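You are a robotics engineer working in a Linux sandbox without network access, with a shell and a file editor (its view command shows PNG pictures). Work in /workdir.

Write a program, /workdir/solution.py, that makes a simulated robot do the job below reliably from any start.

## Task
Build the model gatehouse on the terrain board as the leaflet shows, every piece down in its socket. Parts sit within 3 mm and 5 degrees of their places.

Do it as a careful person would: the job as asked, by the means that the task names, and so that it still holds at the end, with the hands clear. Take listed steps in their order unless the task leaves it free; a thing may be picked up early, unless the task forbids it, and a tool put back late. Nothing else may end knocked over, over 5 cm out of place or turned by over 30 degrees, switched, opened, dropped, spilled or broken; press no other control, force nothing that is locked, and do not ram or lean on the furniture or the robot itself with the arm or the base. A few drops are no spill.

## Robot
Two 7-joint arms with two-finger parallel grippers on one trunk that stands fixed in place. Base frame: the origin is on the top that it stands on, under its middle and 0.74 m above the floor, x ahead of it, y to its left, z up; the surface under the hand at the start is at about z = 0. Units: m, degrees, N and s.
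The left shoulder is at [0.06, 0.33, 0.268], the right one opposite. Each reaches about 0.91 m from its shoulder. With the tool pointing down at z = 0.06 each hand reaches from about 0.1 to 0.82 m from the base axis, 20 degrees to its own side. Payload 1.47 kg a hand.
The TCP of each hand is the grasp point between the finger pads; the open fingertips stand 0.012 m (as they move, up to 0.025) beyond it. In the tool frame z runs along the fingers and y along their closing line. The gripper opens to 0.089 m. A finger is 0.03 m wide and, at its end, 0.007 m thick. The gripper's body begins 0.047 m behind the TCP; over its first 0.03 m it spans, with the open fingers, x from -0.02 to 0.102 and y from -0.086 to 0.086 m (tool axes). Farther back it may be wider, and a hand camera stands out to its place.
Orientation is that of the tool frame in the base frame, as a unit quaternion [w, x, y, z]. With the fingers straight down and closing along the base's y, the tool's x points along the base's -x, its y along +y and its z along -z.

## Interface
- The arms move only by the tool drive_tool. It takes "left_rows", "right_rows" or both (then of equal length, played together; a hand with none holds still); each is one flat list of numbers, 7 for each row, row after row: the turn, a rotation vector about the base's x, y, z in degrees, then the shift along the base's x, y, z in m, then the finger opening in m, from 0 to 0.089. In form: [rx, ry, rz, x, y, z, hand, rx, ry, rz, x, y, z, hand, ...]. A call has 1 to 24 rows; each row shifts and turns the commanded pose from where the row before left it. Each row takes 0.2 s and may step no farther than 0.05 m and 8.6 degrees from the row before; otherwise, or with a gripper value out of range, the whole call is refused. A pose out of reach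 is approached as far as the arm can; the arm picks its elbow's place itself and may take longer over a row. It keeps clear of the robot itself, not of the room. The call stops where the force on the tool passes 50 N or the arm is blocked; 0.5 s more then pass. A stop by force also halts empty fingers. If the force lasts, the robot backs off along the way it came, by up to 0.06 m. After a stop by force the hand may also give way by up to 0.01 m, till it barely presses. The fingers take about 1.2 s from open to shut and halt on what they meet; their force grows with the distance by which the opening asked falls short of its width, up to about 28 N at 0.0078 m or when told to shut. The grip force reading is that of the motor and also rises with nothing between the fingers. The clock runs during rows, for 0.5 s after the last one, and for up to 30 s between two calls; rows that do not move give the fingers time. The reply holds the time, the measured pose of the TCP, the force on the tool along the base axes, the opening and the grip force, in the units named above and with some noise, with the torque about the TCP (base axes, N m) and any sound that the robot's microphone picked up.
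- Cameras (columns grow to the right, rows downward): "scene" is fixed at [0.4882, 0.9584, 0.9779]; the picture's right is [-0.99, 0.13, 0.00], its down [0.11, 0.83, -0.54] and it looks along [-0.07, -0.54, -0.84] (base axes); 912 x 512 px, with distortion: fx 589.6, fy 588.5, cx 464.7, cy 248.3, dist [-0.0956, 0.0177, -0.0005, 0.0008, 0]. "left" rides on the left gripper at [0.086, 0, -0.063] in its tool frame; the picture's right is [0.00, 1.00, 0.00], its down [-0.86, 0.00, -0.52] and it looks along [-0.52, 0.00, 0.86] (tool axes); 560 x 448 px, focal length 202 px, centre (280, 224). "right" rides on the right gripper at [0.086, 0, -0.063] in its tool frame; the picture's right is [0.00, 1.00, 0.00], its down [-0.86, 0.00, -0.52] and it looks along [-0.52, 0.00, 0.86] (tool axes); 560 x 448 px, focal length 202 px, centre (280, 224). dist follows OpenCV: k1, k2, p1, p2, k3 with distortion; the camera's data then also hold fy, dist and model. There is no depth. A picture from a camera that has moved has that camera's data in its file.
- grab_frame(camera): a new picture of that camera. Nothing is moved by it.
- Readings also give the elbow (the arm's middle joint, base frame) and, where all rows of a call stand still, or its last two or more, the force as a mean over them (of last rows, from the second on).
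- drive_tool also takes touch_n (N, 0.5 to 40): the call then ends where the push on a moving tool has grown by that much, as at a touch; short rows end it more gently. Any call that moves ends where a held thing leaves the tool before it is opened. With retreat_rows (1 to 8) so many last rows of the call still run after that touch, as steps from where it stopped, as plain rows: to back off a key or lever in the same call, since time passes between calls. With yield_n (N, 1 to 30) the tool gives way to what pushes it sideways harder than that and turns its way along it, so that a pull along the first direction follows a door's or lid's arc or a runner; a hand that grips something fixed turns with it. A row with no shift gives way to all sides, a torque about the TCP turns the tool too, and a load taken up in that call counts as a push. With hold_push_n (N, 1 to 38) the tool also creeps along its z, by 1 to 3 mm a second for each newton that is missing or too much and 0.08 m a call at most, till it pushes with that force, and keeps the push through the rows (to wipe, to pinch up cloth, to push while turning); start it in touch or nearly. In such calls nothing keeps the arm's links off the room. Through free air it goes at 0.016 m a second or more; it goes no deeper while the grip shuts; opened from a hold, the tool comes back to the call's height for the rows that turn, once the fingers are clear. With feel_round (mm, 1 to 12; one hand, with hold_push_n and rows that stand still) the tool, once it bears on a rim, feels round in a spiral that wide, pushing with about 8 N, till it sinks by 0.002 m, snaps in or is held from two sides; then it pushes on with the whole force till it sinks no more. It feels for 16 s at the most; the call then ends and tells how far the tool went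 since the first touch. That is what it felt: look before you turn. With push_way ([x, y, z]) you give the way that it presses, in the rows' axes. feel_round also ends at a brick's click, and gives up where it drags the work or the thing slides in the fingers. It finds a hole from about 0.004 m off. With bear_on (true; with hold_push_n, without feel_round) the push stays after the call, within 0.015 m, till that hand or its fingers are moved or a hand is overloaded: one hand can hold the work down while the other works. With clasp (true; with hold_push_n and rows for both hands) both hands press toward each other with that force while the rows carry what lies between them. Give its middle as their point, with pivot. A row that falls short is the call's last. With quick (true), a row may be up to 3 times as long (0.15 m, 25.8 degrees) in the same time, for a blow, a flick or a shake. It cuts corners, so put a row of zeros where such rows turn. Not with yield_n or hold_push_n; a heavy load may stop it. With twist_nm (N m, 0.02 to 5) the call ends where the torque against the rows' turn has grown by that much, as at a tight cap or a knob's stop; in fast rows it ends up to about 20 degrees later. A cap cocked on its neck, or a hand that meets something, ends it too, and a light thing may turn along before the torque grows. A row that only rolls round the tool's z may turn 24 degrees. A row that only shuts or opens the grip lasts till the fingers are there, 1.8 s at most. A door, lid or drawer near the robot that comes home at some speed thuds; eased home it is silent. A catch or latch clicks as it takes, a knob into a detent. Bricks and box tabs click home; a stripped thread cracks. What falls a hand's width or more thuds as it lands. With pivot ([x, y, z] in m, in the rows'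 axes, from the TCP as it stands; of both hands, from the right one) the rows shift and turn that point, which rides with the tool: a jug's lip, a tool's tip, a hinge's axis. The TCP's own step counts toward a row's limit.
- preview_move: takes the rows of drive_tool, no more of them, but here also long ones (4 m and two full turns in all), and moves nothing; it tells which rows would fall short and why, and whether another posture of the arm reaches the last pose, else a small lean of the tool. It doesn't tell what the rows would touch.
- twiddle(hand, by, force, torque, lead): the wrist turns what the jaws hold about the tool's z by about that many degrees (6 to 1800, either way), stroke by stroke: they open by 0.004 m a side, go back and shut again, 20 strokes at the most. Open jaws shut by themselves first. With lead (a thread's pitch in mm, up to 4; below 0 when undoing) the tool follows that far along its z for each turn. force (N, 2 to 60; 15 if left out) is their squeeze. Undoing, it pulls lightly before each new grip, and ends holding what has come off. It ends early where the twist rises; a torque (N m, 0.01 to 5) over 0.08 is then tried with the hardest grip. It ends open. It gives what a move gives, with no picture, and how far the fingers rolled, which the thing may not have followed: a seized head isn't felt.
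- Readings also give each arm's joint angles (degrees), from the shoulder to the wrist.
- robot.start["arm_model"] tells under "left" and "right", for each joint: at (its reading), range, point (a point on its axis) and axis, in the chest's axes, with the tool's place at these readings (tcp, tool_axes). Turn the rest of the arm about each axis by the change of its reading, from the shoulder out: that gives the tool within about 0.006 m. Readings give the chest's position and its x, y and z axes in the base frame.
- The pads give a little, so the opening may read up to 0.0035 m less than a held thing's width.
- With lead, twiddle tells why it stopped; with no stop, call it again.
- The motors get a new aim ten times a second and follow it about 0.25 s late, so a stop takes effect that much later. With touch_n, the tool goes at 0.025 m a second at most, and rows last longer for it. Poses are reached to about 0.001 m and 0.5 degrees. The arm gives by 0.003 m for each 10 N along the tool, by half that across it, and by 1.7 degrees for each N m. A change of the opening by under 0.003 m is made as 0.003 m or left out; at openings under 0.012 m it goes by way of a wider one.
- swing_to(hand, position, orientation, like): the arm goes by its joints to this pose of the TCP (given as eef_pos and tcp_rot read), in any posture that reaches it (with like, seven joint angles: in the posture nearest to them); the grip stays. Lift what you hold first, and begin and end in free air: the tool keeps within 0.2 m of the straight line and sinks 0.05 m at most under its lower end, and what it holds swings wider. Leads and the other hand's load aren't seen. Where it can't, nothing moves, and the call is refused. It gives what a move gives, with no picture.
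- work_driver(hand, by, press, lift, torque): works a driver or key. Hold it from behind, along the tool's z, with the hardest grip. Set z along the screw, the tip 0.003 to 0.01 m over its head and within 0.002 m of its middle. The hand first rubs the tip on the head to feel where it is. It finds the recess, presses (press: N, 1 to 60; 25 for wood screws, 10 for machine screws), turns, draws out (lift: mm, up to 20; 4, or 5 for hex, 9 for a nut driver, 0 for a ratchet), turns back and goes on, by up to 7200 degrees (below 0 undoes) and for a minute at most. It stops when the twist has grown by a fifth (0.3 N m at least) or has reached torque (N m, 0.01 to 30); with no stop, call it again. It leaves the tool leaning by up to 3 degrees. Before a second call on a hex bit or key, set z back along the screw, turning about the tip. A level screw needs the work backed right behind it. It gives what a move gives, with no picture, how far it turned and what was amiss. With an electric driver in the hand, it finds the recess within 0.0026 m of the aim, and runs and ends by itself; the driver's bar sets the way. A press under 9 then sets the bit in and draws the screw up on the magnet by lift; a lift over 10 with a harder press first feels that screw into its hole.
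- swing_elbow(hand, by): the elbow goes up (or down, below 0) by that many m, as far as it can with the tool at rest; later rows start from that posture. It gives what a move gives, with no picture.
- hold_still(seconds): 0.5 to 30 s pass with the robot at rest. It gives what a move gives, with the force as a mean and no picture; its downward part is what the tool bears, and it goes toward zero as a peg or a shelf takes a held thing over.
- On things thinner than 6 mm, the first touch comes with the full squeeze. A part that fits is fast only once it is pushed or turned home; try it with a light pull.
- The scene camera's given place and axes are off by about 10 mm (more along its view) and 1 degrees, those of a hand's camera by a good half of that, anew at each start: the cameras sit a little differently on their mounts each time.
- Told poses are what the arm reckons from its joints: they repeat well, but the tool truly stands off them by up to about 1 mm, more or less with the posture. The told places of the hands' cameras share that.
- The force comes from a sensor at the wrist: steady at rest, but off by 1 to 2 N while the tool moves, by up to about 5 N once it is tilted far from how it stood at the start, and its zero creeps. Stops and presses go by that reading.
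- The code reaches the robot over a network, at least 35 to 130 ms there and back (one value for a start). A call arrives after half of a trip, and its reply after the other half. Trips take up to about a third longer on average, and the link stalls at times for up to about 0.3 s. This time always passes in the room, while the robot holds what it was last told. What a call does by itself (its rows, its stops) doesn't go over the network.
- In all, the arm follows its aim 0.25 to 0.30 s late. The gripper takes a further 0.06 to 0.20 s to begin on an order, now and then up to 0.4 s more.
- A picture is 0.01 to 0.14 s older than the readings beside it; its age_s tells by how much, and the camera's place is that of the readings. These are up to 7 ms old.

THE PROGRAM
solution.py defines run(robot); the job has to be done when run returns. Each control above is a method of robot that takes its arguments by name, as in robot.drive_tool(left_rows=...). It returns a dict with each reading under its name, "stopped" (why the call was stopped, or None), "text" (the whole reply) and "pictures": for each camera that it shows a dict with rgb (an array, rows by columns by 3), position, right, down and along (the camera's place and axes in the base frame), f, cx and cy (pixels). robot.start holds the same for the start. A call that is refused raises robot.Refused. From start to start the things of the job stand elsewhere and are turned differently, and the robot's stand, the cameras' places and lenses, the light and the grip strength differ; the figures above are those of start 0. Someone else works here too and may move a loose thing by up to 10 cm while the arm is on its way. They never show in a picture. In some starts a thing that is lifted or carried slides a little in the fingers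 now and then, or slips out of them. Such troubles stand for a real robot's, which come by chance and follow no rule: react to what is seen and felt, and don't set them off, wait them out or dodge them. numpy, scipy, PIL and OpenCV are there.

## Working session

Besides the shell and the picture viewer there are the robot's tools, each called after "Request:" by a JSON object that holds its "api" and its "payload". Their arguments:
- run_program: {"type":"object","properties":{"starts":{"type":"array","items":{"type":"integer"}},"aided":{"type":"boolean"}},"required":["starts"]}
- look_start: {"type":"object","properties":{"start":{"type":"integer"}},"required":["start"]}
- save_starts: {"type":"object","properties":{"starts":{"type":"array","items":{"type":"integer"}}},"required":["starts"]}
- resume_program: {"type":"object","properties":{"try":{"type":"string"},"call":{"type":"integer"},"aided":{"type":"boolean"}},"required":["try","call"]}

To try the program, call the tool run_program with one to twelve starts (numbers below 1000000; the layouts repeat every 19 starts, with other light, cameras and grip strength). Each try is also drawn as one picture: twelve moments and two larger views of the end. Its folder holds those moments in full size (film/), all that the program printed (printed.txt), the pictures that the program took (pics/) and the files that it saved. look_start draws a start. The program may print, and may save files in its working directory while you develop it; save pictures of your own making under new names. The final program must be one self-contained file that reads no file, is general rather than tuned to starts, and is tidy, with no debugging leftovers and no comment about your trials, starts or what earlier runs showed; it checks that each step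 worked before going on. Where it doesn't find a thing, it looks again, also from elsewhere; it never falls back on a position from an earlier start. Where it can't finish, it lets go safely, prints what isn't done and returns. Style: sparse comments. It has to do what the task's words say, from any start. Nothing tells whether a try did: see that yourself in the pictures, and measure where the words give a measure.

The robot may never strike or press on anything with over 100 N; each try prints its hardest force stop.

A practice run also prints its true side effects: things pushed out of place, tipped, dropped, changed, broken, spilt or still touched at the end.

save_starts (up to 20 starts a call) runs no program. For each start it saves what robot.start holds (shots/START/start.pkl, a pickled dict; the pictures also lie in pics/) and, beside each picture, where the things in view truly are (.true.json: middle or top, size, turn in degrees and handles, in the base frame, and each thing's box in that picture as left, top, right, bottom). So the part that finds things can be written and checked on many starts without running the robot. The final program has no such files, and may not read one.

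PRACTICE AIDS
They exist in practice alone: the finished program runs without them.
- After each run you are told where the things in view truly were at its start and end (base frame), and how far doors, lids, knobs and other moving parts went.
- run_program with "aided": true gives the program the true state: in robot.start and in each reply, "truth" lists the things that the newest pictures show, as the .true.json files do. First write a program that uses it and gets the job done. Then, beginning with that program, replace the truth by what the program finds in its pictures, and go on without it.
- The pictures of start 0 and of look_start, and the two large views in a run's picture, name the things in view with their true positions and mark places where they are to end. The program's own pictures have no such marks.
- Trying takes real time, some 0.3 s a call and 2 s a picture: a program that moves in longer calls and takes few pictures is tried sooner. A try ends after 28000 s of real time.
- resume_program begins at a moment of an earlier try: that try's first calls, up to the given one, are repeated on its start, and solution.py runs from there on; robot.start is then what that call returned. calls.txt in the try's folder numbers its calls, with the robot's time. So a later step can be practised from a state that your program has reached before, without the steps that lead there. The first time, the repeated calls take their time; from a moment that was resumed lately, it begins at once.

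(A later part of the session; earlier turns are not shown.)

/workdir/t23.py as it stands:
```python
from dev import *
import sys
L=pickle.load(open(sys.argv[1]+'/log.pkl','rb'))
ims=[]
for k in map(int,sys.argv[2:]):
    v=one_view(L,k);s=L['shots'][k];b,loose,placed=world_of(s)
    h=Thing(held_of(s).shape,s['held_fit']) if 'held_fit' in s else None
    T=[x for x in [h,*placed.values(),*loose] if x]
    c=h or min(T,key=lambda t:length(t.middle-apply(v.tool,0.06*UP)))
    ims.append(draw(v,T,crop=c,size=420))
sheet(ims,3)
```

```bash
cd /workdir && cat > n.sh <<'EOF'
#!/bin/bash
# short notes: n.sh run from to
sed -n "/^STEP $2 /,/^STEP $3 /p" runs/$1/notes.txt | grep -v -e "model moved" -e "drive.*[0-9] $" | sed -e 's/ F \[.*\] w/ w/' -e 's/curtain //' | awk '/picture/{p=$2;next}{print (p?"#" p:"") $0;p=""}' | cut -c1-${4:-150}
EOF
chmod +x n.sh; ./n.sh 014_start1 0 1 | head -24; ./n.sh 014_start1 6 99 | head -50
```

```text
STEP 0 chest t=190 right cost 1.5 at [0.1, 0.08, 0.01] grasp [0.0, 0.0, 50.7] z [0.0, 0.0, -1.0] final True
#30  sees chest True [-0.6, -0.3, 0.0] -0.3 0.7
#31  sees chest True [0.4, -0.0, 0.0] 0.6 0.68
! take Trouble the fingers did not close on the chest as they should
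#34  study [0.099, 0.08, 0.014] -> ([0.099, 0.08, 0.014], 0.74)
  FOUND chest [0.099, 0.08, 0.014] up [0.0, 0.0, 1.0]
#35  done inspect
STEP 0 chest t=257 right cost 2.4 at [0.1, 0.08, 0.01] grasp [2.5, 0.0, 41.8] z [-0.26, 0.0, -0.97] final True
#36  sees chest True [0.1, 0.5, 0.0] -0.0 0.72
#37  sees chest True [0.0, 0.1, 0.0] 0.1 0.74
#38  held kept [0.2, 0.2, -0.7] [-0.0, -0.0, 0.0] ev [0.71, 0.85] true-fit [0.3, -0.4, 0.1] zspan 0.7
#39  held kept [0.1, 0.1, -0.3] [-0.0, -0.0, 0.0] ev [0.67, 0.9] true-fit [1.0, -0.5, -0.4] zspan 0.7
  drive [0.1, -0.3, -14.3] miss [-0.2, 0.4, 8.6] [-0.0, -0.1, 0.2] w 22.0 TOUCH
#40  held kept [0.1, 0.1, -0.4] [-0.0, 0.0, 0.0] ev [0.64, 0.89] true-fit [0.9, -0.3, -0.0] zspan 0.7
  RIM lower -1.2
#41  held kept [0.1, 0.2, -0.3] [-0.0, 0.1, 0.0] ev [0.71, 0.89] true-fit [0.0, -0.5, 1.1] zspan 0.7
  drive [-0.4, -0.7, -14.8] miss [0.1, -0.4, 2.7] [0.1, -0.1, -0.3] w 22.0 TOUCH
#42  held kept [0.1, 0.3, -0.3] [-0.0, -0.0, -0.0] ev [0.6, 0.89] true-fit [0.4, -0.4, 1.2] zspan 0.7
#43  seated [0] of [0] merits [0.68]
STEP 1 wall t=304 right cost 0.7 at [0.37, -0.01, 0.03] grasp [0.0, 0.0, 42.6] z [0.0, 0.0, -1.0] final True
STEP 0 chest t=1628 left cost 1.4 at [0.38, 0.12, 0.04] grasp [0.0, 0.0, -15.7] z [-0.0, 0.0, 1.0] final False
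#209  sees portcullis True [0.6, 0.5, 0.0] 0.1 0.3
  sees chest True [1.3, -1.0, 0.0] -3.2 0.44
#210  sees chest False [0.0, 0.0, 0.0] 0.0 0.38
STEP 6 grey storey t=502 left cost 1.7 at [0.15, -0.1, 0.03] grasp [28.0, -0.0, 48.2] z [0.0, 0.0, -1.0] final True
#76  sees grey storey True [-0.1, 0.9, 0.0] 0.2 0.85
#77  sees grey storey True [-0.1, -0.1, 0.0] 0.4 0.87
  !call swing_to the grey storey slipped out of the fingers left from [-56.0, -15.0, -6.0, 142.0, -0.0, 52.0, 7.0] to [-57.0, -15.0, -5.0, 142.0, -0.0
  swing stopped stopped (left hand): the held thing left the tool; the commanded pose is now the measured one
! place Dropped the grey storey slipped out of the fingers
#80  study [0.262, -0.004, 0.028] -> None
#82  study [0.267, 0.112, 0.05] -> None
#84  study [0.273, 0.121, 0.048] -> None
#86  study [0.446, -0.175, 0.034] -> None
#97  study [0.423, -0.156, 0.034] -> ([0.436, -0.148, 0.016], 0.32)
  FOUND grey storey [0.436, -0.148, 0.016] up [-0.8, -0.01, 0.6]
  done inspect
#116  study [0.376, 0.118, 0.033] -> ([0.376, 0.123, 0.036], 0.49)
  FOUND chest [0.376, 0.123, 0.036] up [-0.0, 0.0, -1.0]
#119  study [0.417, 0.173, 0.041] -> ([0.418, 0.174, 0.041], 0.81)
  FOUND wall [0.418, 0.174, 0.041] up [0.01, 0.01, 1.0]
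#122  study [0.329, 0.084, 0.049] -> ([0.326, 0.08, 0.042], 0.82)
  FOUND wall [0.326, 0.08, 0.042] up [0.25, 0.0, 0.97]
#125  study [0.323, 0.173, 0.056] -> ([0.322, 0.173, 0.05], 0.7)
  FOUND gate arch [0.322, 0.173, 0.05] up [-0.0, 0.0, 1.0]
#130  study [0.344, 0.172, 0.062] -> None
#134  study [0.343, 0.168, 0.024] -> None
#138  study [0.415, 0.165, 0.042] -> None
#140  study [0.272, -0.002, 0.02] -> None
#145  study [0.277, -0.041, 0.002] -> None
#147  study [0.335, 0.109, 0.062] -> None
#162  study [0.312, 0.142, 0.062] -> ([0.341, 0.166, 0.054], 0.27)
  FOUND portcullis [0.341, 0.166, 0.054] up [-0.96, -0.16, -0.24]
#165  study [0.348, 0.263, 0.056] -> None
#167  study [0.259, 0.179, 0.048] -> None
#169  study [0.264, -0.005, 0.034] -> None
#171  study [0.377, 0.226, 0.048] -> None
#173  study [0.263, -0.004, 0.026] -> None
#175  study [0.37, 0.222, 0.05] -> None
#188  study [0.262, -0.005, 0.034] -> None
  study [0.67, -0.187, 0.026] -> None
#208  study [0.766, 0.034, 0.034] -> ([0.77, 0.028, 0.025], 0.52)
  FOUND grey storey [0.77, 0.028, 0.025] up [-0.5, -0.61, -0.61]
STEP 0 chest t=1628 left cost 1.4 at [0.38, 0.12, 0.04] grasp [0.0, 0.0, -15.7] z [-0.0, 0.0, 1.0] final False
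#209  sees portcullis True [0.6, 0.5, 0.0] 0.1 0.3
  sees chest True [1.3, -1.0, 0.0] -3.2 0.44
#210  sees chest False [0.0, 0.0, 0.0] 0.0 0.38
! take Trouble the chest is not where it was
#213  study [0.375, 0.119, 0.036] -> ([0.375, 0.121, 0.027], 0.67)
  FOUND chest [0.375, 0.121, 0.027] up [0.05, -0.02, 1.0]
#214  done inspect
#215  seated [] of [0] merits [0.55]
#216  seated [0] of [0] merits [0.53]
  done inspect
```

```bash
cd /workdir && ./n.sh 014_start4 0 12 170 | grep -v -e "sees.*True" | awk '/held kept/{if(prev~/STEP/||0)print;prev=$0;next}{print;prev=$0}' | sed -e 's/held //' -e 's/drive .* miss/miss/' | head -110
```

```text
STEP 0 chest t=165 right cost 1.1 at [0.48, -0.07, 0.01] grasp [0.0, 0.0, 38.7] z [0.0, 0.0, -1.0] final True
#31  kept [-0.0, -0.1, 1.0] [0.0, 0.2, -0.0] ev [0.73, 0.81] true-fit [-0.8, 0.4, 0.3] zspan 0.7
  miss [-0.1, 0.8, 4.1] [-0.1, 0.1, 0.0] w 22.0 TOUCH
#34  seated [0] of [0] merits [0.67]
STEP 1 wall t=228 left cost 1.0 at [0.49, 0.25, 0.03] grasp [0.0, 0.0, 42.6] z [0.0, 0.0, -1.0] final True
#37  kept [-0.0, 0.3, -0.6] [-0.0, -0.1, 0.1] ev [0.82, 0.89] true-fit [-0.3, -0.7, 0.5] zspan 0.0
#38  SLID [-0.1, -0.1, 12.8] [0.0, -0.1, -0.0] ev [0.61, 0.78] true-fit [0.4, 0.3, -0.5] zspan 0.0
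  miss [-0.2, -0.2, 8.5] [-0.3, 0.1, -0.0] w 16.0 TOUCH
  RIM lower -2.0
  miss [0.6, 0.2, 2.3] [0.2, -0.0, -0.0] w 16.0 TOUCH
#43  seated [1] of [1] merits [0.78]
STEP 2 wall t=284 left cost 1.1 at [0.29, 0.45, 0.03] grasp [0.0, 0.0, 42.6] z [0.0, 0.0, -1.0] final True
#46  kept [-0.0, 0.1, -0.1] [0.0, -0.0, 0.0] ev [0.83, 0.86] true-fit [-0.1, 0.2, -0.2] zspan 1.0
  miss [0.7, -0.0, 2.1] [0.3, 0.1, 0.1] w 16.0 TOUCH
#49  seated [2] of [2] merits [0.81]
STEP 3 gate arch t=318 left cost 1.1 at [0.47, 0.41, 0.03] grasp [0.0, 0.0, 70.7] z [0.0, 0.0, -1.0] final True
#52  kept [0.0, 0.5, -0.2] [-0.0, 0.3, 0.0] ev [0.76, 0.84] true-fit [0.2, -0.5, -0.6] zspan -0.0
  miss [0.1, -0.1, 3.2] [-0.1, 0.0, 0.1] w 22.0 TOUCH
#55  seated [3] of [3] merits [0.69]
STEP 4 portcullis t=352 left cost 2.6 at [0.28, 0.56, 0.04] grasp [0.0, 12.0, 89.8] z [0.0, 0.0, -1.0] final True
#58  kept [0.1, 0.0, 0.5] [0.0, -1.0, -0.0] ev [0.85, 0.9] true-fit [-0.1, -0.5, 1.8] zspan 0.0
  miss [0.7, -0.2, 3.7] [-0.1, -0.3, 0.1] w 40.1 TOUCH
#61  seated [4] of [4] merits [0.59]
STEP 5 grey storey t=393 left cost 2.0 at [0.51, 0.58, 0.03] grasp [-32.0, 0.0, 48.2] z [0.0, 0.0, -1.0] final True
  !call drive_tool the grey storey slipped out of the fingers
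! take Dropped the grey storey slipped out of the fingers
#66  study [0.474, 0.602, 0.026] -> ([0.475, 0.602, 0.026], 0.79)
  FOUND grey storey [0.475, 0.602, 0.026] up [0.0, 1.0, 0.0]
#67  seated [1, 2, 4] of [0, 1, 2, 3, 4] merits [0.59, 0.75, 0.69, 0.61, 0.82]
#68  seated [0, 3] of [0, 3] merits [0.55, 0.61]
  done inspect
STEP 5 grey storey t=444 left cost 2.0 at [0.53, 0.03, 0.03] grasp [32.0, -0.0, 48.2] z [0.0, 0.0, -1.0] final True
#71  kept [-0.0, -0.1, -0.8] [0.1, -0.2, -0.1] ev [0.84, 0.77] true-fit [-0.5, -0.4, 1.0] zspan 0.0
  miss [0.2, -0.1, 3.5] [-0.1, 0.1, -0.1] w 52.1 TOUCH
#74  seated [5] of [5] merits [0.59]
STEP 6 grey storey t=481 left cost 4.0 at [0.47, 0.6, 0.03] grasp [0.0, 35.4, 45.2] z [-0.0, -0.5, -0.87] final True
#77  SLID [-0.4, 0.3, 0.1] [-0.0, 2.5, 0.0] ev [0.89, 0.92] true-fit [0.1, -0.3, 0.8] zspan 2.0
  miss [0.3, -0.8, 3.8] [0.1, -0.2, 0.1] w 52.1 TOUCH
#79  SLID [-0.1, -0.2, -0.1] [0.0, 0.0, -0.0] ev [0.75, 0.87] true-fit [-0.5, 0.0, 0.7] zspan 1.0
#80  seated [6] of [6] merits [0.67]
STEP 7 beige storey t=521 left cost 1.0 at [0.37, 0.54, 0.02] grasp [0.0, 0.0, 36.2] z [0.0, 0.0, -1.0] final True
  !call drive_tool the beige storey slipped out of the fingers
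! take Dropped the beige storey slipped out of the fingers
#85  study [0.375, 0.537, 0.024] -> ([0.375, 0.537, 0.024], 0.81)
  FOUND beige storey [0.375, 0.537, 0.024] up [0.0, 0.0, 1.0]
#86  seated [0, 1, 2, 3, 4, 5, 6] of [0, 1, 2, 3, 4, 5, 6] merits [0.6, 0.76, 0.73, 0.61, 0.72, 0.76, 0.63]
  done inspect
STEP 7 beige storey t=568 left cost 1.0 at [0.37, 0.54, 0.02] grasp [0.0, 0.0, 36.2] z [0.0, 0.0, -1.0] final True
#89  kept [-0.1, 0.1, -0.4] [-0.0, 0.0, 0.1] ev [0.84, 0.93] true-fit [-0.9, -0.4, 0.2] zspan 1.0
  miss [0.0, 0.1, 3.5] [-0.1, -0.3, 0.3] w 52.1 TOUCH
#92  seated [7] of [7] merits [0.67]
STEP 8 beige storey t=610 left cost 0.7 at [0.36, 0.03, 0.02] grasp [0.0, 0.0, 36.2] z [0.0, 0.0, -1.0] final True
#95  kept [0.1, 0.4, -0.3] [-0.0, 0.2, 0.1] ev [0.9, 0.93] true-fit [-0.1, -0.8, 0.0] zspan 1.0
  miss [0.4, -0.3, 3.1] [-0.1, -0.1, -0.1] w 52.1 TOUCH
#98  seated [8] of [8] merits [0.64]
STEP 9 battlement t=646 left cost 1.9 at [0.14, 0.45, 0.01] grasp [2.9, -0.0, 28.4] z [-0.5, 0.0, -0.87] final True
#101  kept [-0.1, 0.3, -0.2] [0.0, -0.1, -0.0] ev [0.81, 0.86] true-fit [-0.3, -0.6, 0.1] zspan -0.0
  miss [-0.2, 0.2, 2.1] [0.0, 0.1, -0.1] w 56.8 TOUCH
#104  seated [9] of [9] merits [0.44]
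STEP 10 beige storey t=680 left cost 0.9 at [0.13, 0.07, 0.02] grasp [0.0, 0.0, 36.2] z [0.0, 0.0, -1.0] final True
#107  kept [0.1, 0.4, 0.2] [-0.0, 0.1, -0.0] ev [0.84, 0.95] true-fit [-0.4, -0.4, -0.5] zspan -0.0
  miss [0.5, 0.3, 2.9] [-0.1, 0.1, -0.0] w 52.1 TOUCH
#110  seated [10] of [10] merits [0.61]
STEP 11 banner t=716 left cost 2.4 at [0.49, 0.49, 0.04] grasp [-0.0, -16.6, 55.3] z [0.0, 0.5, -0.87] final True
#113  kept [0.0, 0.0, 0.0] [-0.0, -0.0, -0.0] ev [0.0, 0.0] true-fit [-0.2, -0.1, -0.2] zspan 0.0
  miss [-0.1, -0.0, 0.9] [0.2, 0.2, 0.0] w 26.0 TOUCH
#115  SLID [14.8, 0.1, 25.7] [-0.0, -0.1, 0.0] ev [0.31, 0.49] true-fit [2.1, 0.0, 3.5] zspan -49.0
#116  seated [] of [11] merits [0.0]
#117  seated [0, 1, 2, 3, 4, 8, 9, 10, 11] of [0, 1, 2, 3, 4, 5, 6, 7, 8, 9, 10, 11] merits [0.57, 0.72, 0.68, 0.71, 0.76, 0.04, 0.0, 0.0, 0.43, 0.71, 0.64, 0.72]
#118  seated [5, 6, 7] of [5, 6, 7] merits [0.43, 0.42, 0.75]
  done inspect
STEP 12 roof t=762 left cost 1.4 at [0.57, -0.06, 0.03] grasp [0.0, 0.0, 27.3] z [0.0, 0.0, -1.0] final True
```

```bash
cd /workdir && ./n.sh 014_start4 12 99 170 | grep -v -e "sees.*True" | awk '/held kept/{if(prev~/STEP/||prev~/RIM/)print;prev=$0;next}{print;prev=$0}' | sed -e 's/held //' -e 's/drive .* miss/miss/' | grep -v -e "^  miss" | head -64
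```

```text
STEP 12 roof t=762 left cost 1.4 at [0.57, -0.06, 0.03] grasp [0.0, 0.0, 27.3] z [0.0, 0.0, -1.0] final True
#121  SLID [-14.4, -0.0, 11.5] [-0.0, 18.8, -0.0] ev [0.77, 0.97] true-fit [14.9, 0.0, -11.3] zspan 1.0
  RIM lower -1.1
#124  kept [-0.0, 0.2, -0.1] [-0.0, -0.2, 0.0] ev [0.68, 0.96] true-fit [13.8, -0.0, -10.2] zspan 15.0
  RIM lower 0.3
#126  kept [0.0, -0.2, -0.0] [0.0, -0.2, 0.0] ev [0.74, 0.96] true-fit [13.5, 0.4, -10.5] zspan 15.0
  RIM lower 0.1
#128  kept [0.1, -0.0, 0.2] [0.0, -0.2, -0.0] ev [0.74, 0.96] true-fit [13.9, 0.8, -10.3] zspan 15.0
  RIM lower -0.1
#130  kept [0.0, -0.2, 0.1] [0.0, -0.2, -0.0] ev [0.73, 0.96] true-fit [14.5, 0.3, -10.4] zspan 15.0
  RIM lower -0.3
#132  kept [-0.0, -0.4, -0.1] [0.0, -0.2, -0.0] ev [0.73, 0.95] true-fit [13.4, 0.4, -9.8] zspan 15.0
  RIM lower 0.4
#134  kept [-0.0, 0.1, -0.1] [0.0, -0.2, -0.0] ev [0.74, 0.96] true-fit [13.9, 0.2, -10.0] zspan 15.0
  RIM lower -0.2
#136  kept [-0.0, -0.3, -0.1] [0.0, -0.2, 0.0] ev [0.73, 0.96] true-fit [14.3, -0.0, -10.0] zspan 15.0
  RIM lower 0.3
#138  kept [0.1, 0.0, 0.1] [0.0, -0.2, -0.0] ev [0.75, 0.96] true-fit [14.4, 0.0, -10.5] zspan 15.0
  RIM lower -1.3
! place Trouble the roof does not go into its socket
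#142  SLID [0.0, 0.2, -0.5] [0.0, -0.1, -0.1] ev [0.67, 0.88] true-fit [12.4, -0.3, -8.3] zspan 0.0
  done set_down
  done put_aside
#145  seated [0, 1, 2, 3, 4, 8, 9, 10, 11] of [0, 1, 2, 3, 4, 5, 6, 7, 8, 9, 10, 11] merits [0.59, 0.76, 0.67, 0.66, 0.64, 0.0, 0.0, 0.0, 0.46, 0.75, 0.72, 0.71]
#146  seated [5, 6, 7] of [5, 6, 7] merits [0.45, 0.4, 0.69]
  done inspect
STEP 12 roof t=873 left cost 1.3 at [0.38, 0.0, 0.03] grasp [0.0, 0.0, 27.3] z [0.0, 0.0, -1.0] final True
#149  kept [0.1, 0.5, 0.8] [0.0, 0.0, -0.0] ev [0.55, 0.94] true-fit [-0.2, -0.4, -0.2] zspan 1.0
#150  SLID [-0.1, -0.0, 7.4] [-0.0, 0.1, 0.0] ev [0.61, 0.95] true-fit [-0.0, -0.3, -7.6] zspan -0.0
#151  SLID [-3.8, -0.0, -0.7] [0.0, 22.7, -0.0] ev [0.77, 0.96] true-fit [2.3, -0.4, -6.6] zspan -0.0
  RIM lower -2.2
#154  kept [-0.1, -0.0, -0.3] [-0.0, -0.1, 0.0] ev [0.68, 0.94] true-fit [-0.6, 0.1, -2.5] zspan 18.0
  RIM lower 0.5
#157  kept [-0.2, -0.1, -0.4] [-0.0, -0.1, 0.1] ev [0.68, 0.95] true-fit [0.4, -0.1, -3.0] zspan 18.0
  RIM lower -1.9
#159  kept [-0.3, -0.1, -0.7] [-0.0, 0.1, 0.0] ev [0.74, 0.92] true-fit [-2.4, 0.1, 0.4] zspan 18.0
  RIM lower 2.1
#162  kept [-0.1, -0.3, -0.2] [-0.0, -0.1, 0.0] ev [0.71, 0.95] true-fit [0.6, 0.8, -3.6] zspan 17.0
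  RIM lower -1.1
#166  kept [-0.3, -0.1, -0.8] [0.0, 0.1, 0.0] ev [0.72, 0.93] true-fit [-0.7, -0.2, -1.6] zspan 18.0
  RIM lower 1.0
#169  kept [-0.1, 0.1, -0.3] [-0.0, -0.1, 0.1] ev [0.7, 0.93] true-fit [0.4, 0.3, -3.2] zspan 18.0
  RIM lower -1.8
#171  kept [-0.4, -0.2, -1.0] [-0.0, 0.0, 0.0] ev [0.75, 0.93] true-fit [-1.5, 0.3, 0.1] zspan 18.0
  RIM lower 2.0
#174  kept [-0.2, -0.2, -0.5] [-0.0, -0.1, 0.1] ev [0.68, 0.94] true-fit [0.8, 0.6, -3.4] zspan 17.0
  RIM lower -0.5
! place Trouble the roof does not go into its socket
  done set_down
  done put_aside
#181  seated [0, 1, 2, 3, 4, 8, 9, 10, 11] of [0, 1, 2, 3, 4, 5, 6, 7, 8, 9, 10, 11] merits [0.57, 0.73, 0.65, 0.63, 0.54, 0.0, 0.0, 0.0, 0.47, 0.74, 0.73, 0.7]
#182  seated [5, 6, 7] of [5, 6, 7] merits [0.49, 0.39, 0.74]
  done inspect
STEP 12 roof t=1005 left cost 1.3 at [0.38, 0.01, 0.03] grasp [0.0, 0.0, 27.3] z [0.0, 0.0, -1.0] final True
#185  SLID [0.0, 0.2, -3.5] [0.0, -0.0, 0.0] ev [0.59, 0.85] true-fit [0.5, -0.3, 3.4] zspan 0.0
  RIM lower -1.8
#188  kept [-0.1, 0.3, -0.8] [-0.0, 0.1, 0.0] ev [0.53, 0.81] true-fit [-1.4, -0.5, 6.1] zspan -0.0
#189  SLID [-0.0, -0.0, 8.9] [0.0, -0.0, 0.0] ev [0.63, 0.79] true-fit [-1.7, -0.0, -3.5] zspan 0.0
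#190  seated [] of [12] merits [0.53]
#191  seated [0, 1, 2, 3, 4, 8, 9, 10, 11] of [0, 1, 2, 3, 4, 5, 6, 7, 8, 9, 10, 11, 12] merits [0.55, 0.75, 0.62, 0.61, 0.5, 0.0, 0.0, 0.0, 0.56, 0.76, 0.59, 0.61, 0.42]
#192  seated [7, 12] of [5, 6, 7, 12] merits [0.39, 0.27, 0.67, 0.46]
#193  seated [] of [5, 6] merits [0.27, 0.26]
#194  seated [5, 6] of [5, 6] merits [0.55, 0.33]
  done inspect
```

```bash
cd /workdir && ./n.sh 014_start6 0 99 170 | grep -v -e "sees.*True" -e "seated \[.*of" | awk '/held kept/{if(prev~/RIM/)print;prev=$0;next}{print;prev=$0}' | sed -e 's/held //' -e 's/drive .* miss/miss/' -e 's/ final True//' -e 's/cost.*grasp//' | grep -v -e "^  miss" | awk '/RIM/{r=$3;next}{print (r?"R" r:"") $0;r=""}' | head -100
```

```text
STEP 0 chest t=183 right  [0.0, 0.0, 38.7] z [0.0, 0.0, -1.0]
STEP 1 wall t=243 right  [0.0, 0.0, 42.6] z [0.0, 0.0, -1.0]
#40  SLID [-0.0, -0.3, 6.2] [0.0, 0.1, -0.0] ev [0.85, 0.92] true-fit [-0.9, -0.1, -0.0] zspan 0.0
STEP 2 wall t=289 right  [0.0, 0.0, 42.6] z [0.0, 0.0, -1.0]
STEP 3 gate arch t=327 left  [0.0, 0.0, 70.7] z [0.0, 0.0, -1.0]
R-1.2#55  kept [-0.1, 0.0, 0.3] [0.0, 0.2, 0.2] ev [0.73, 0.78] true-fit [-0.6, -0.3, 0.4] zspan 0.0
R0.1#57  kept [-0.1, -0.2, 0.2] [-0.0, 0.2, 0.2] ev [0.74, 0.79] true-fit [-0.2, 0.2, 0.6] zspan 1.0
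  done inspect
STEP 4 portcullis t=390 left  [-0.0, -0.1, 94.5] z [0.0, 0.5, -0.87]
R0.8#67  kept [-0.4, -0.1, -0.5] [-0.0, 0.8, 0.0] ev [0.85, 0.91] true-fit [1.0, 0.4, -0.8] zspan 0.0
R0.6#69  SLID [-0.8, -0.0, -1.1] [-0.1, 1.0, 0.1] ev [0.85, 0.92] true-fit [2.1, 0.2, -1.3] zspan 0.0
R0.6#71  kept [-0.2, -0.4, -0.2] [-0.0, 0.7, 0.0] ev [0.86, 0.92] true-fit [1.2, 0.1, -1.2] zspan 0.0
STEP 5 grey storey t=447 left  [0.0, 28.0, 48.2] z [0.0, 0.0, -1.0]
#78  SLID [0.0, 0.2, 3.2] [0.0, 0.2, 0.1] ev [0.55, 0.46] true-fit [0.4, 0.2, -1.4] zspan 3.0
R-3.3#79  SLID [0.0, 0.4, 1.9] [-0.0, 0.2, 0.1] ev [0.52, 0.47] true-fit [-3.2, 0.4, 0.9] zspan 2.0
R-2.0#83  kept [-0.0, 0.5, 0.9] [-0.0, 0.2, 0.1] ev [0.55, 0.47] true-fit [-4.8, -0.5, 1.1] zspan 3.0
R2.5! place Trouble the grey storey sits badly in the fingers
#85  SLID [-5.5, -0.5, -1.4] [0.0, 3.7, 0.0] ev [0.9, 0.89] true-fit [1.2, -0.0, -0.2] zspan 3.0
  done set_down
  done put_aside
  done inspect
STEP 5 grey storey t=532 left  [0.0, 28.0, 48.2] z [0.0, 0.0, -1.0]
R-1.4#95  kept [-0.1, -0.1, 0.3] [-0.0, 0.5, 0.1] ev [0.78, 0.81] true-fit [-0.7, -0.2, 0.8] zspan 1.0
R0.6#97  kept [-0.1, 0.1, 0.1] [-0.1, 0.4, 0.1] ev [0.84, 0.8] true-fit [-0.9, -0.2, 0.6] zspan 1.0
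R-0.3#99  kept [-0.2, 0.2, 0.0] [-0.0, 0.4, 0.0] ev [0.82, 0.84] true-fit [-0.6, -0.0, 0.7] zspan 1.0
R0.7#101  kept [-0.1, -0.2, -0.4] [-0.1, 0.3, 0.0] ev [0.85, 0.83] true-fit [0.1, 0.0, 1.0] zspan 0.0
STEP 6 grey storey t=596 left  [-0.0, -33.9, 43.5] z [0.0, 0.26, -0.97]
STEP 7 beige storey t=636 left  [0.0, 0.0, 36.2] z [0.0, 0.0, -1.0]
STEP 8 beige storey t=673 left  [0.0, 0.0, 36.2] z [0.0, 0.0, -1.0]
STEP 9 battlement t=708 left  [0.0, 0.0, 27.3] z [0.0, 0.0, -1.0]
STEP 10 beige storey t=744 left  [1.9, -0.0, 39.5] z [-0.26, 0.0, -0.97]
STEP 11 banner t=781 right  [-0.0, -16.6, 55.3] z [0.0, 0.5, -0.87]
  done inspect
STEP 12 roof t=839 right  [0.0, 0.0, 27.3] z [0.0, 0.0, -1.0]
#145  SLID [-16.1, 0.2, 9.4] [0.0, 20.8, 0.0] ev [0.79, 0.93] true-fit [15.8, -0.8, -4.2] zspan -0.0
R6.7#150  kept [0.4, 0.4, 0.9] [-0.0, -0.1, -0.0] ev [0.66, 0.93] true-fit [24.9, -1.2, -15.1] zspan 17.0
  done inspect
#168  study [0.082, -0.056, 0.029] -> ([0.083, -0.055, 0.033], 0.78)
  FOUND roof [0.083, -0.055, 0.033] up [0.01, -0.01, 1.0]
STEP 12 roof t=986 right  [0.0, -4.0, 49.8] z [0.0, 0.0, -1.0]
R-2.9#174  SLID [-0.0, -0.4, 8.6] [0.0, 0.1, 0.0] ev [0.62, 0.95] true-fit [-3.4, 0.5, -1.4] zspan 1.0
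#175  SLID [-0.0, 0.2, -2.3] [-0.1, 0.1, 0.1] ev [0.68, 0.95] true-fit [-3.9, -0.0, 1.0] zspan 1.0
R1.9#177  kept [0.0, -0.2, 0.0] [0.0, 0.0, 0.0] ev [0.57, 0.96] true-fit [-2.1, 0.1, -1.0] zspan 1.0
  done inspect
STEP 13 bridge t=1058 right  [0.0, 20.0, 37.8] z [0.0, 0.0, -1.0]
R-2.9#187  kept [0.0, 0.0, 0.6] [-0.0, -0.1, 0.0] ev [0.71, 0.62] true-fit [-4.2, -0.0, 2.8] zspan 0.0
#188  SLID [-0.0, -0.4, 3.3] [0.0, 0.2, 0.1] ev [0.68, 0.63] true-fit [-4.2, 0.5, -0.1] zspan 0.0
#189  SLID [0.0, -0.4, 1.8] [0.0, 0.0, 0.2] ev [0.66, 0.65] true-fit [-4.1, 0.8, -2.7] zspan -0.0
R-3.1#191  SLID [0.1, -0.2, 4.2] [0.0, -0.1, 0.1] ev [0.65, 0.67] true-fit [-7.4, 0.5, -3.9] zspan -0.0
! place Trouble the bridge sits badly in the fingers
#192  SLID [0.0, 0.6, -4.0] [-0.0, -0.3, -0.1] ev [0.62, 0.84] true-fit [-5.6, 0.3, 0.7] zspan 0.0
  done set_down
  done put_aside
  done inspect
STEP 13 bridge t=1156 right  [0.0, 20.0, 37.8] z [0.0, 0.0, -1.0]
R-3.9#202  kept [0.0, 0.2, 1.5] [-0.0, 0.1, 0.0] ev [0.43, 0.36] true-fit [-2.0, 0.7, 1.9] zspan 0.0
#203  SLID [0.0, 0.2, 2.9] [-0.0, -0.2, -0.0] ev [0.45, 0.52] true-fit [-1.8, 0.5, 0.4] zspan 0.0
R1.0#204  SLID [-0.0, -0.1, 1.4] [0.0, 0.3, 0.0] ev [0.55, 0.63] true-fit [-2.4, 0.5, -1.5] zspan 1.0
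R-1.7#206  kept [-0.0, -0.2, 0.6] [-0.0, 0.1, 0.1] ev [0.53, 0.62] true-fit [-2.9, 0.0, -0.5] zspan 1.0
R-0.6#208  kept [0.0, 0.2, 0.6] [-0.0, -0.0, 0.2] ev [0.62, 0.66] true-fit [-3.0, -0.1, 0.2] zspan -0.0
R-0.6#210  kept [0.0, -0.1, 0.8] [-0.0, -0.1, 0.0] ev [0.49, 0.56] true-fit [-3.7, -0.0, 0.3] zspan 1.0
R0.5#212  kept [0.0, -0.0, 0.7] [-0.0, -0.0, 0.1] ev [0.7, 0.5] true-fit [-2.9, -0.3, -0.7] zspan -0.0
R-0.1#214  kept [0.0, -0.3, 0.7] [-0.0, -0.0, 0.1] ev [0.58, 0.69] true-fit [-3.0, 0.4, 0.4] zspan -0.0
R-0.2#216  kept [0.0, 0.1, 0.9] [-0.0, -0.1, 0.1] ev [0.58, 0.57] true-fit [-3.4, -0.1, -0.3] zspan -0.0
R-1.3! place Trouble the bridge does not go into its socket
  done set_down
  done put_aside
  done inspect
STEP 13 bridge t=1280 right  [0.0, -20.0, 37.8] z [0.0, 0.0, -1.0]
R-3.1#229  kept [0.0, 0.1, 1.4] [-0.0, 0.0, -0.0] ev [0.72, 0.6] true-fit [-4.1, -0.1, 1.4] zspan 0.0
#230  SLID [0.1, -1.0, 6.1] [0.0, -0.2, 0.1] ev [0.64, 0.61] true-fit [-4.0, 1.2, -3.3] zspan 0.0
R-2.2#233  kept [0.0, 0.2, -0.0] [0.0, -0.1, -0.0] ev [0.6, 0.61] true-fit [-6.1, 0.7, -0.7] zspan 1.0
R-0.4! place Trouble the bridge sits badly in the fingers
  done set_down
  done put_aside
  done inspect
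STEP 13 bridge t=1380 right  [0.0, 20.0, 37.8] z [0.0, 0.0, -1.0]
#244  SLID [-0.0, 0.1, 1.3] [0.0, 0.3, -0.0] ev [0.5, 0.57] true-fit [-2.7, 0.3, -1.5] zspan -0.0
R-1.7#246  kept [-0.0, -0.0, 0.6] [-0.0, 0.0, 0.1] ev [0.51, 0.43] true-fit [-3.2, -0.3, -0.3] zspan 1.0
R-0.2  !call hold_still the bridge slipped out of the fingers
! place Dropped the bridge slipped out of the fingers
#250  study [0.249, 0.05, 0.03] -> ([0.249, 0.05, 0.03], 0.73)
  FOUND bridge [0.249, 0.05, 0.03] up [0.0, 0.0, 1.0]
  done inspect
STEP 13 bridge t=1466 right  [0.0, 20.0, 37.8] z [0.0, 0.0, -1.0]
! take Trouble the fingers did not close on the bridge as they should
#258  study [0.25, 0.05, 0.03] -> ([0.25, 0.05, 0.028], 0.85)
  FOUND bridge [0.25, 0.05, 0.028] up [0.01, 0.07, 1.0]
  done inspect
STEP 13 bridge t=1527 right  [0.0, 28.0, 37.8] z [0.0, 0.0, -1.0]
  done inspect
```

```bash
cd /workdir && export OMP_NUM_THREADS=1 && sed -i 's/size=420/size=320/; s/sheet(ims,3)/sheet(ims,4)/' t23.py && python3 t23.py runs/014_start6 77 78 85 144 184 185 200 201 && cp v/a.png v/b.png
```

```text
(no output)
```

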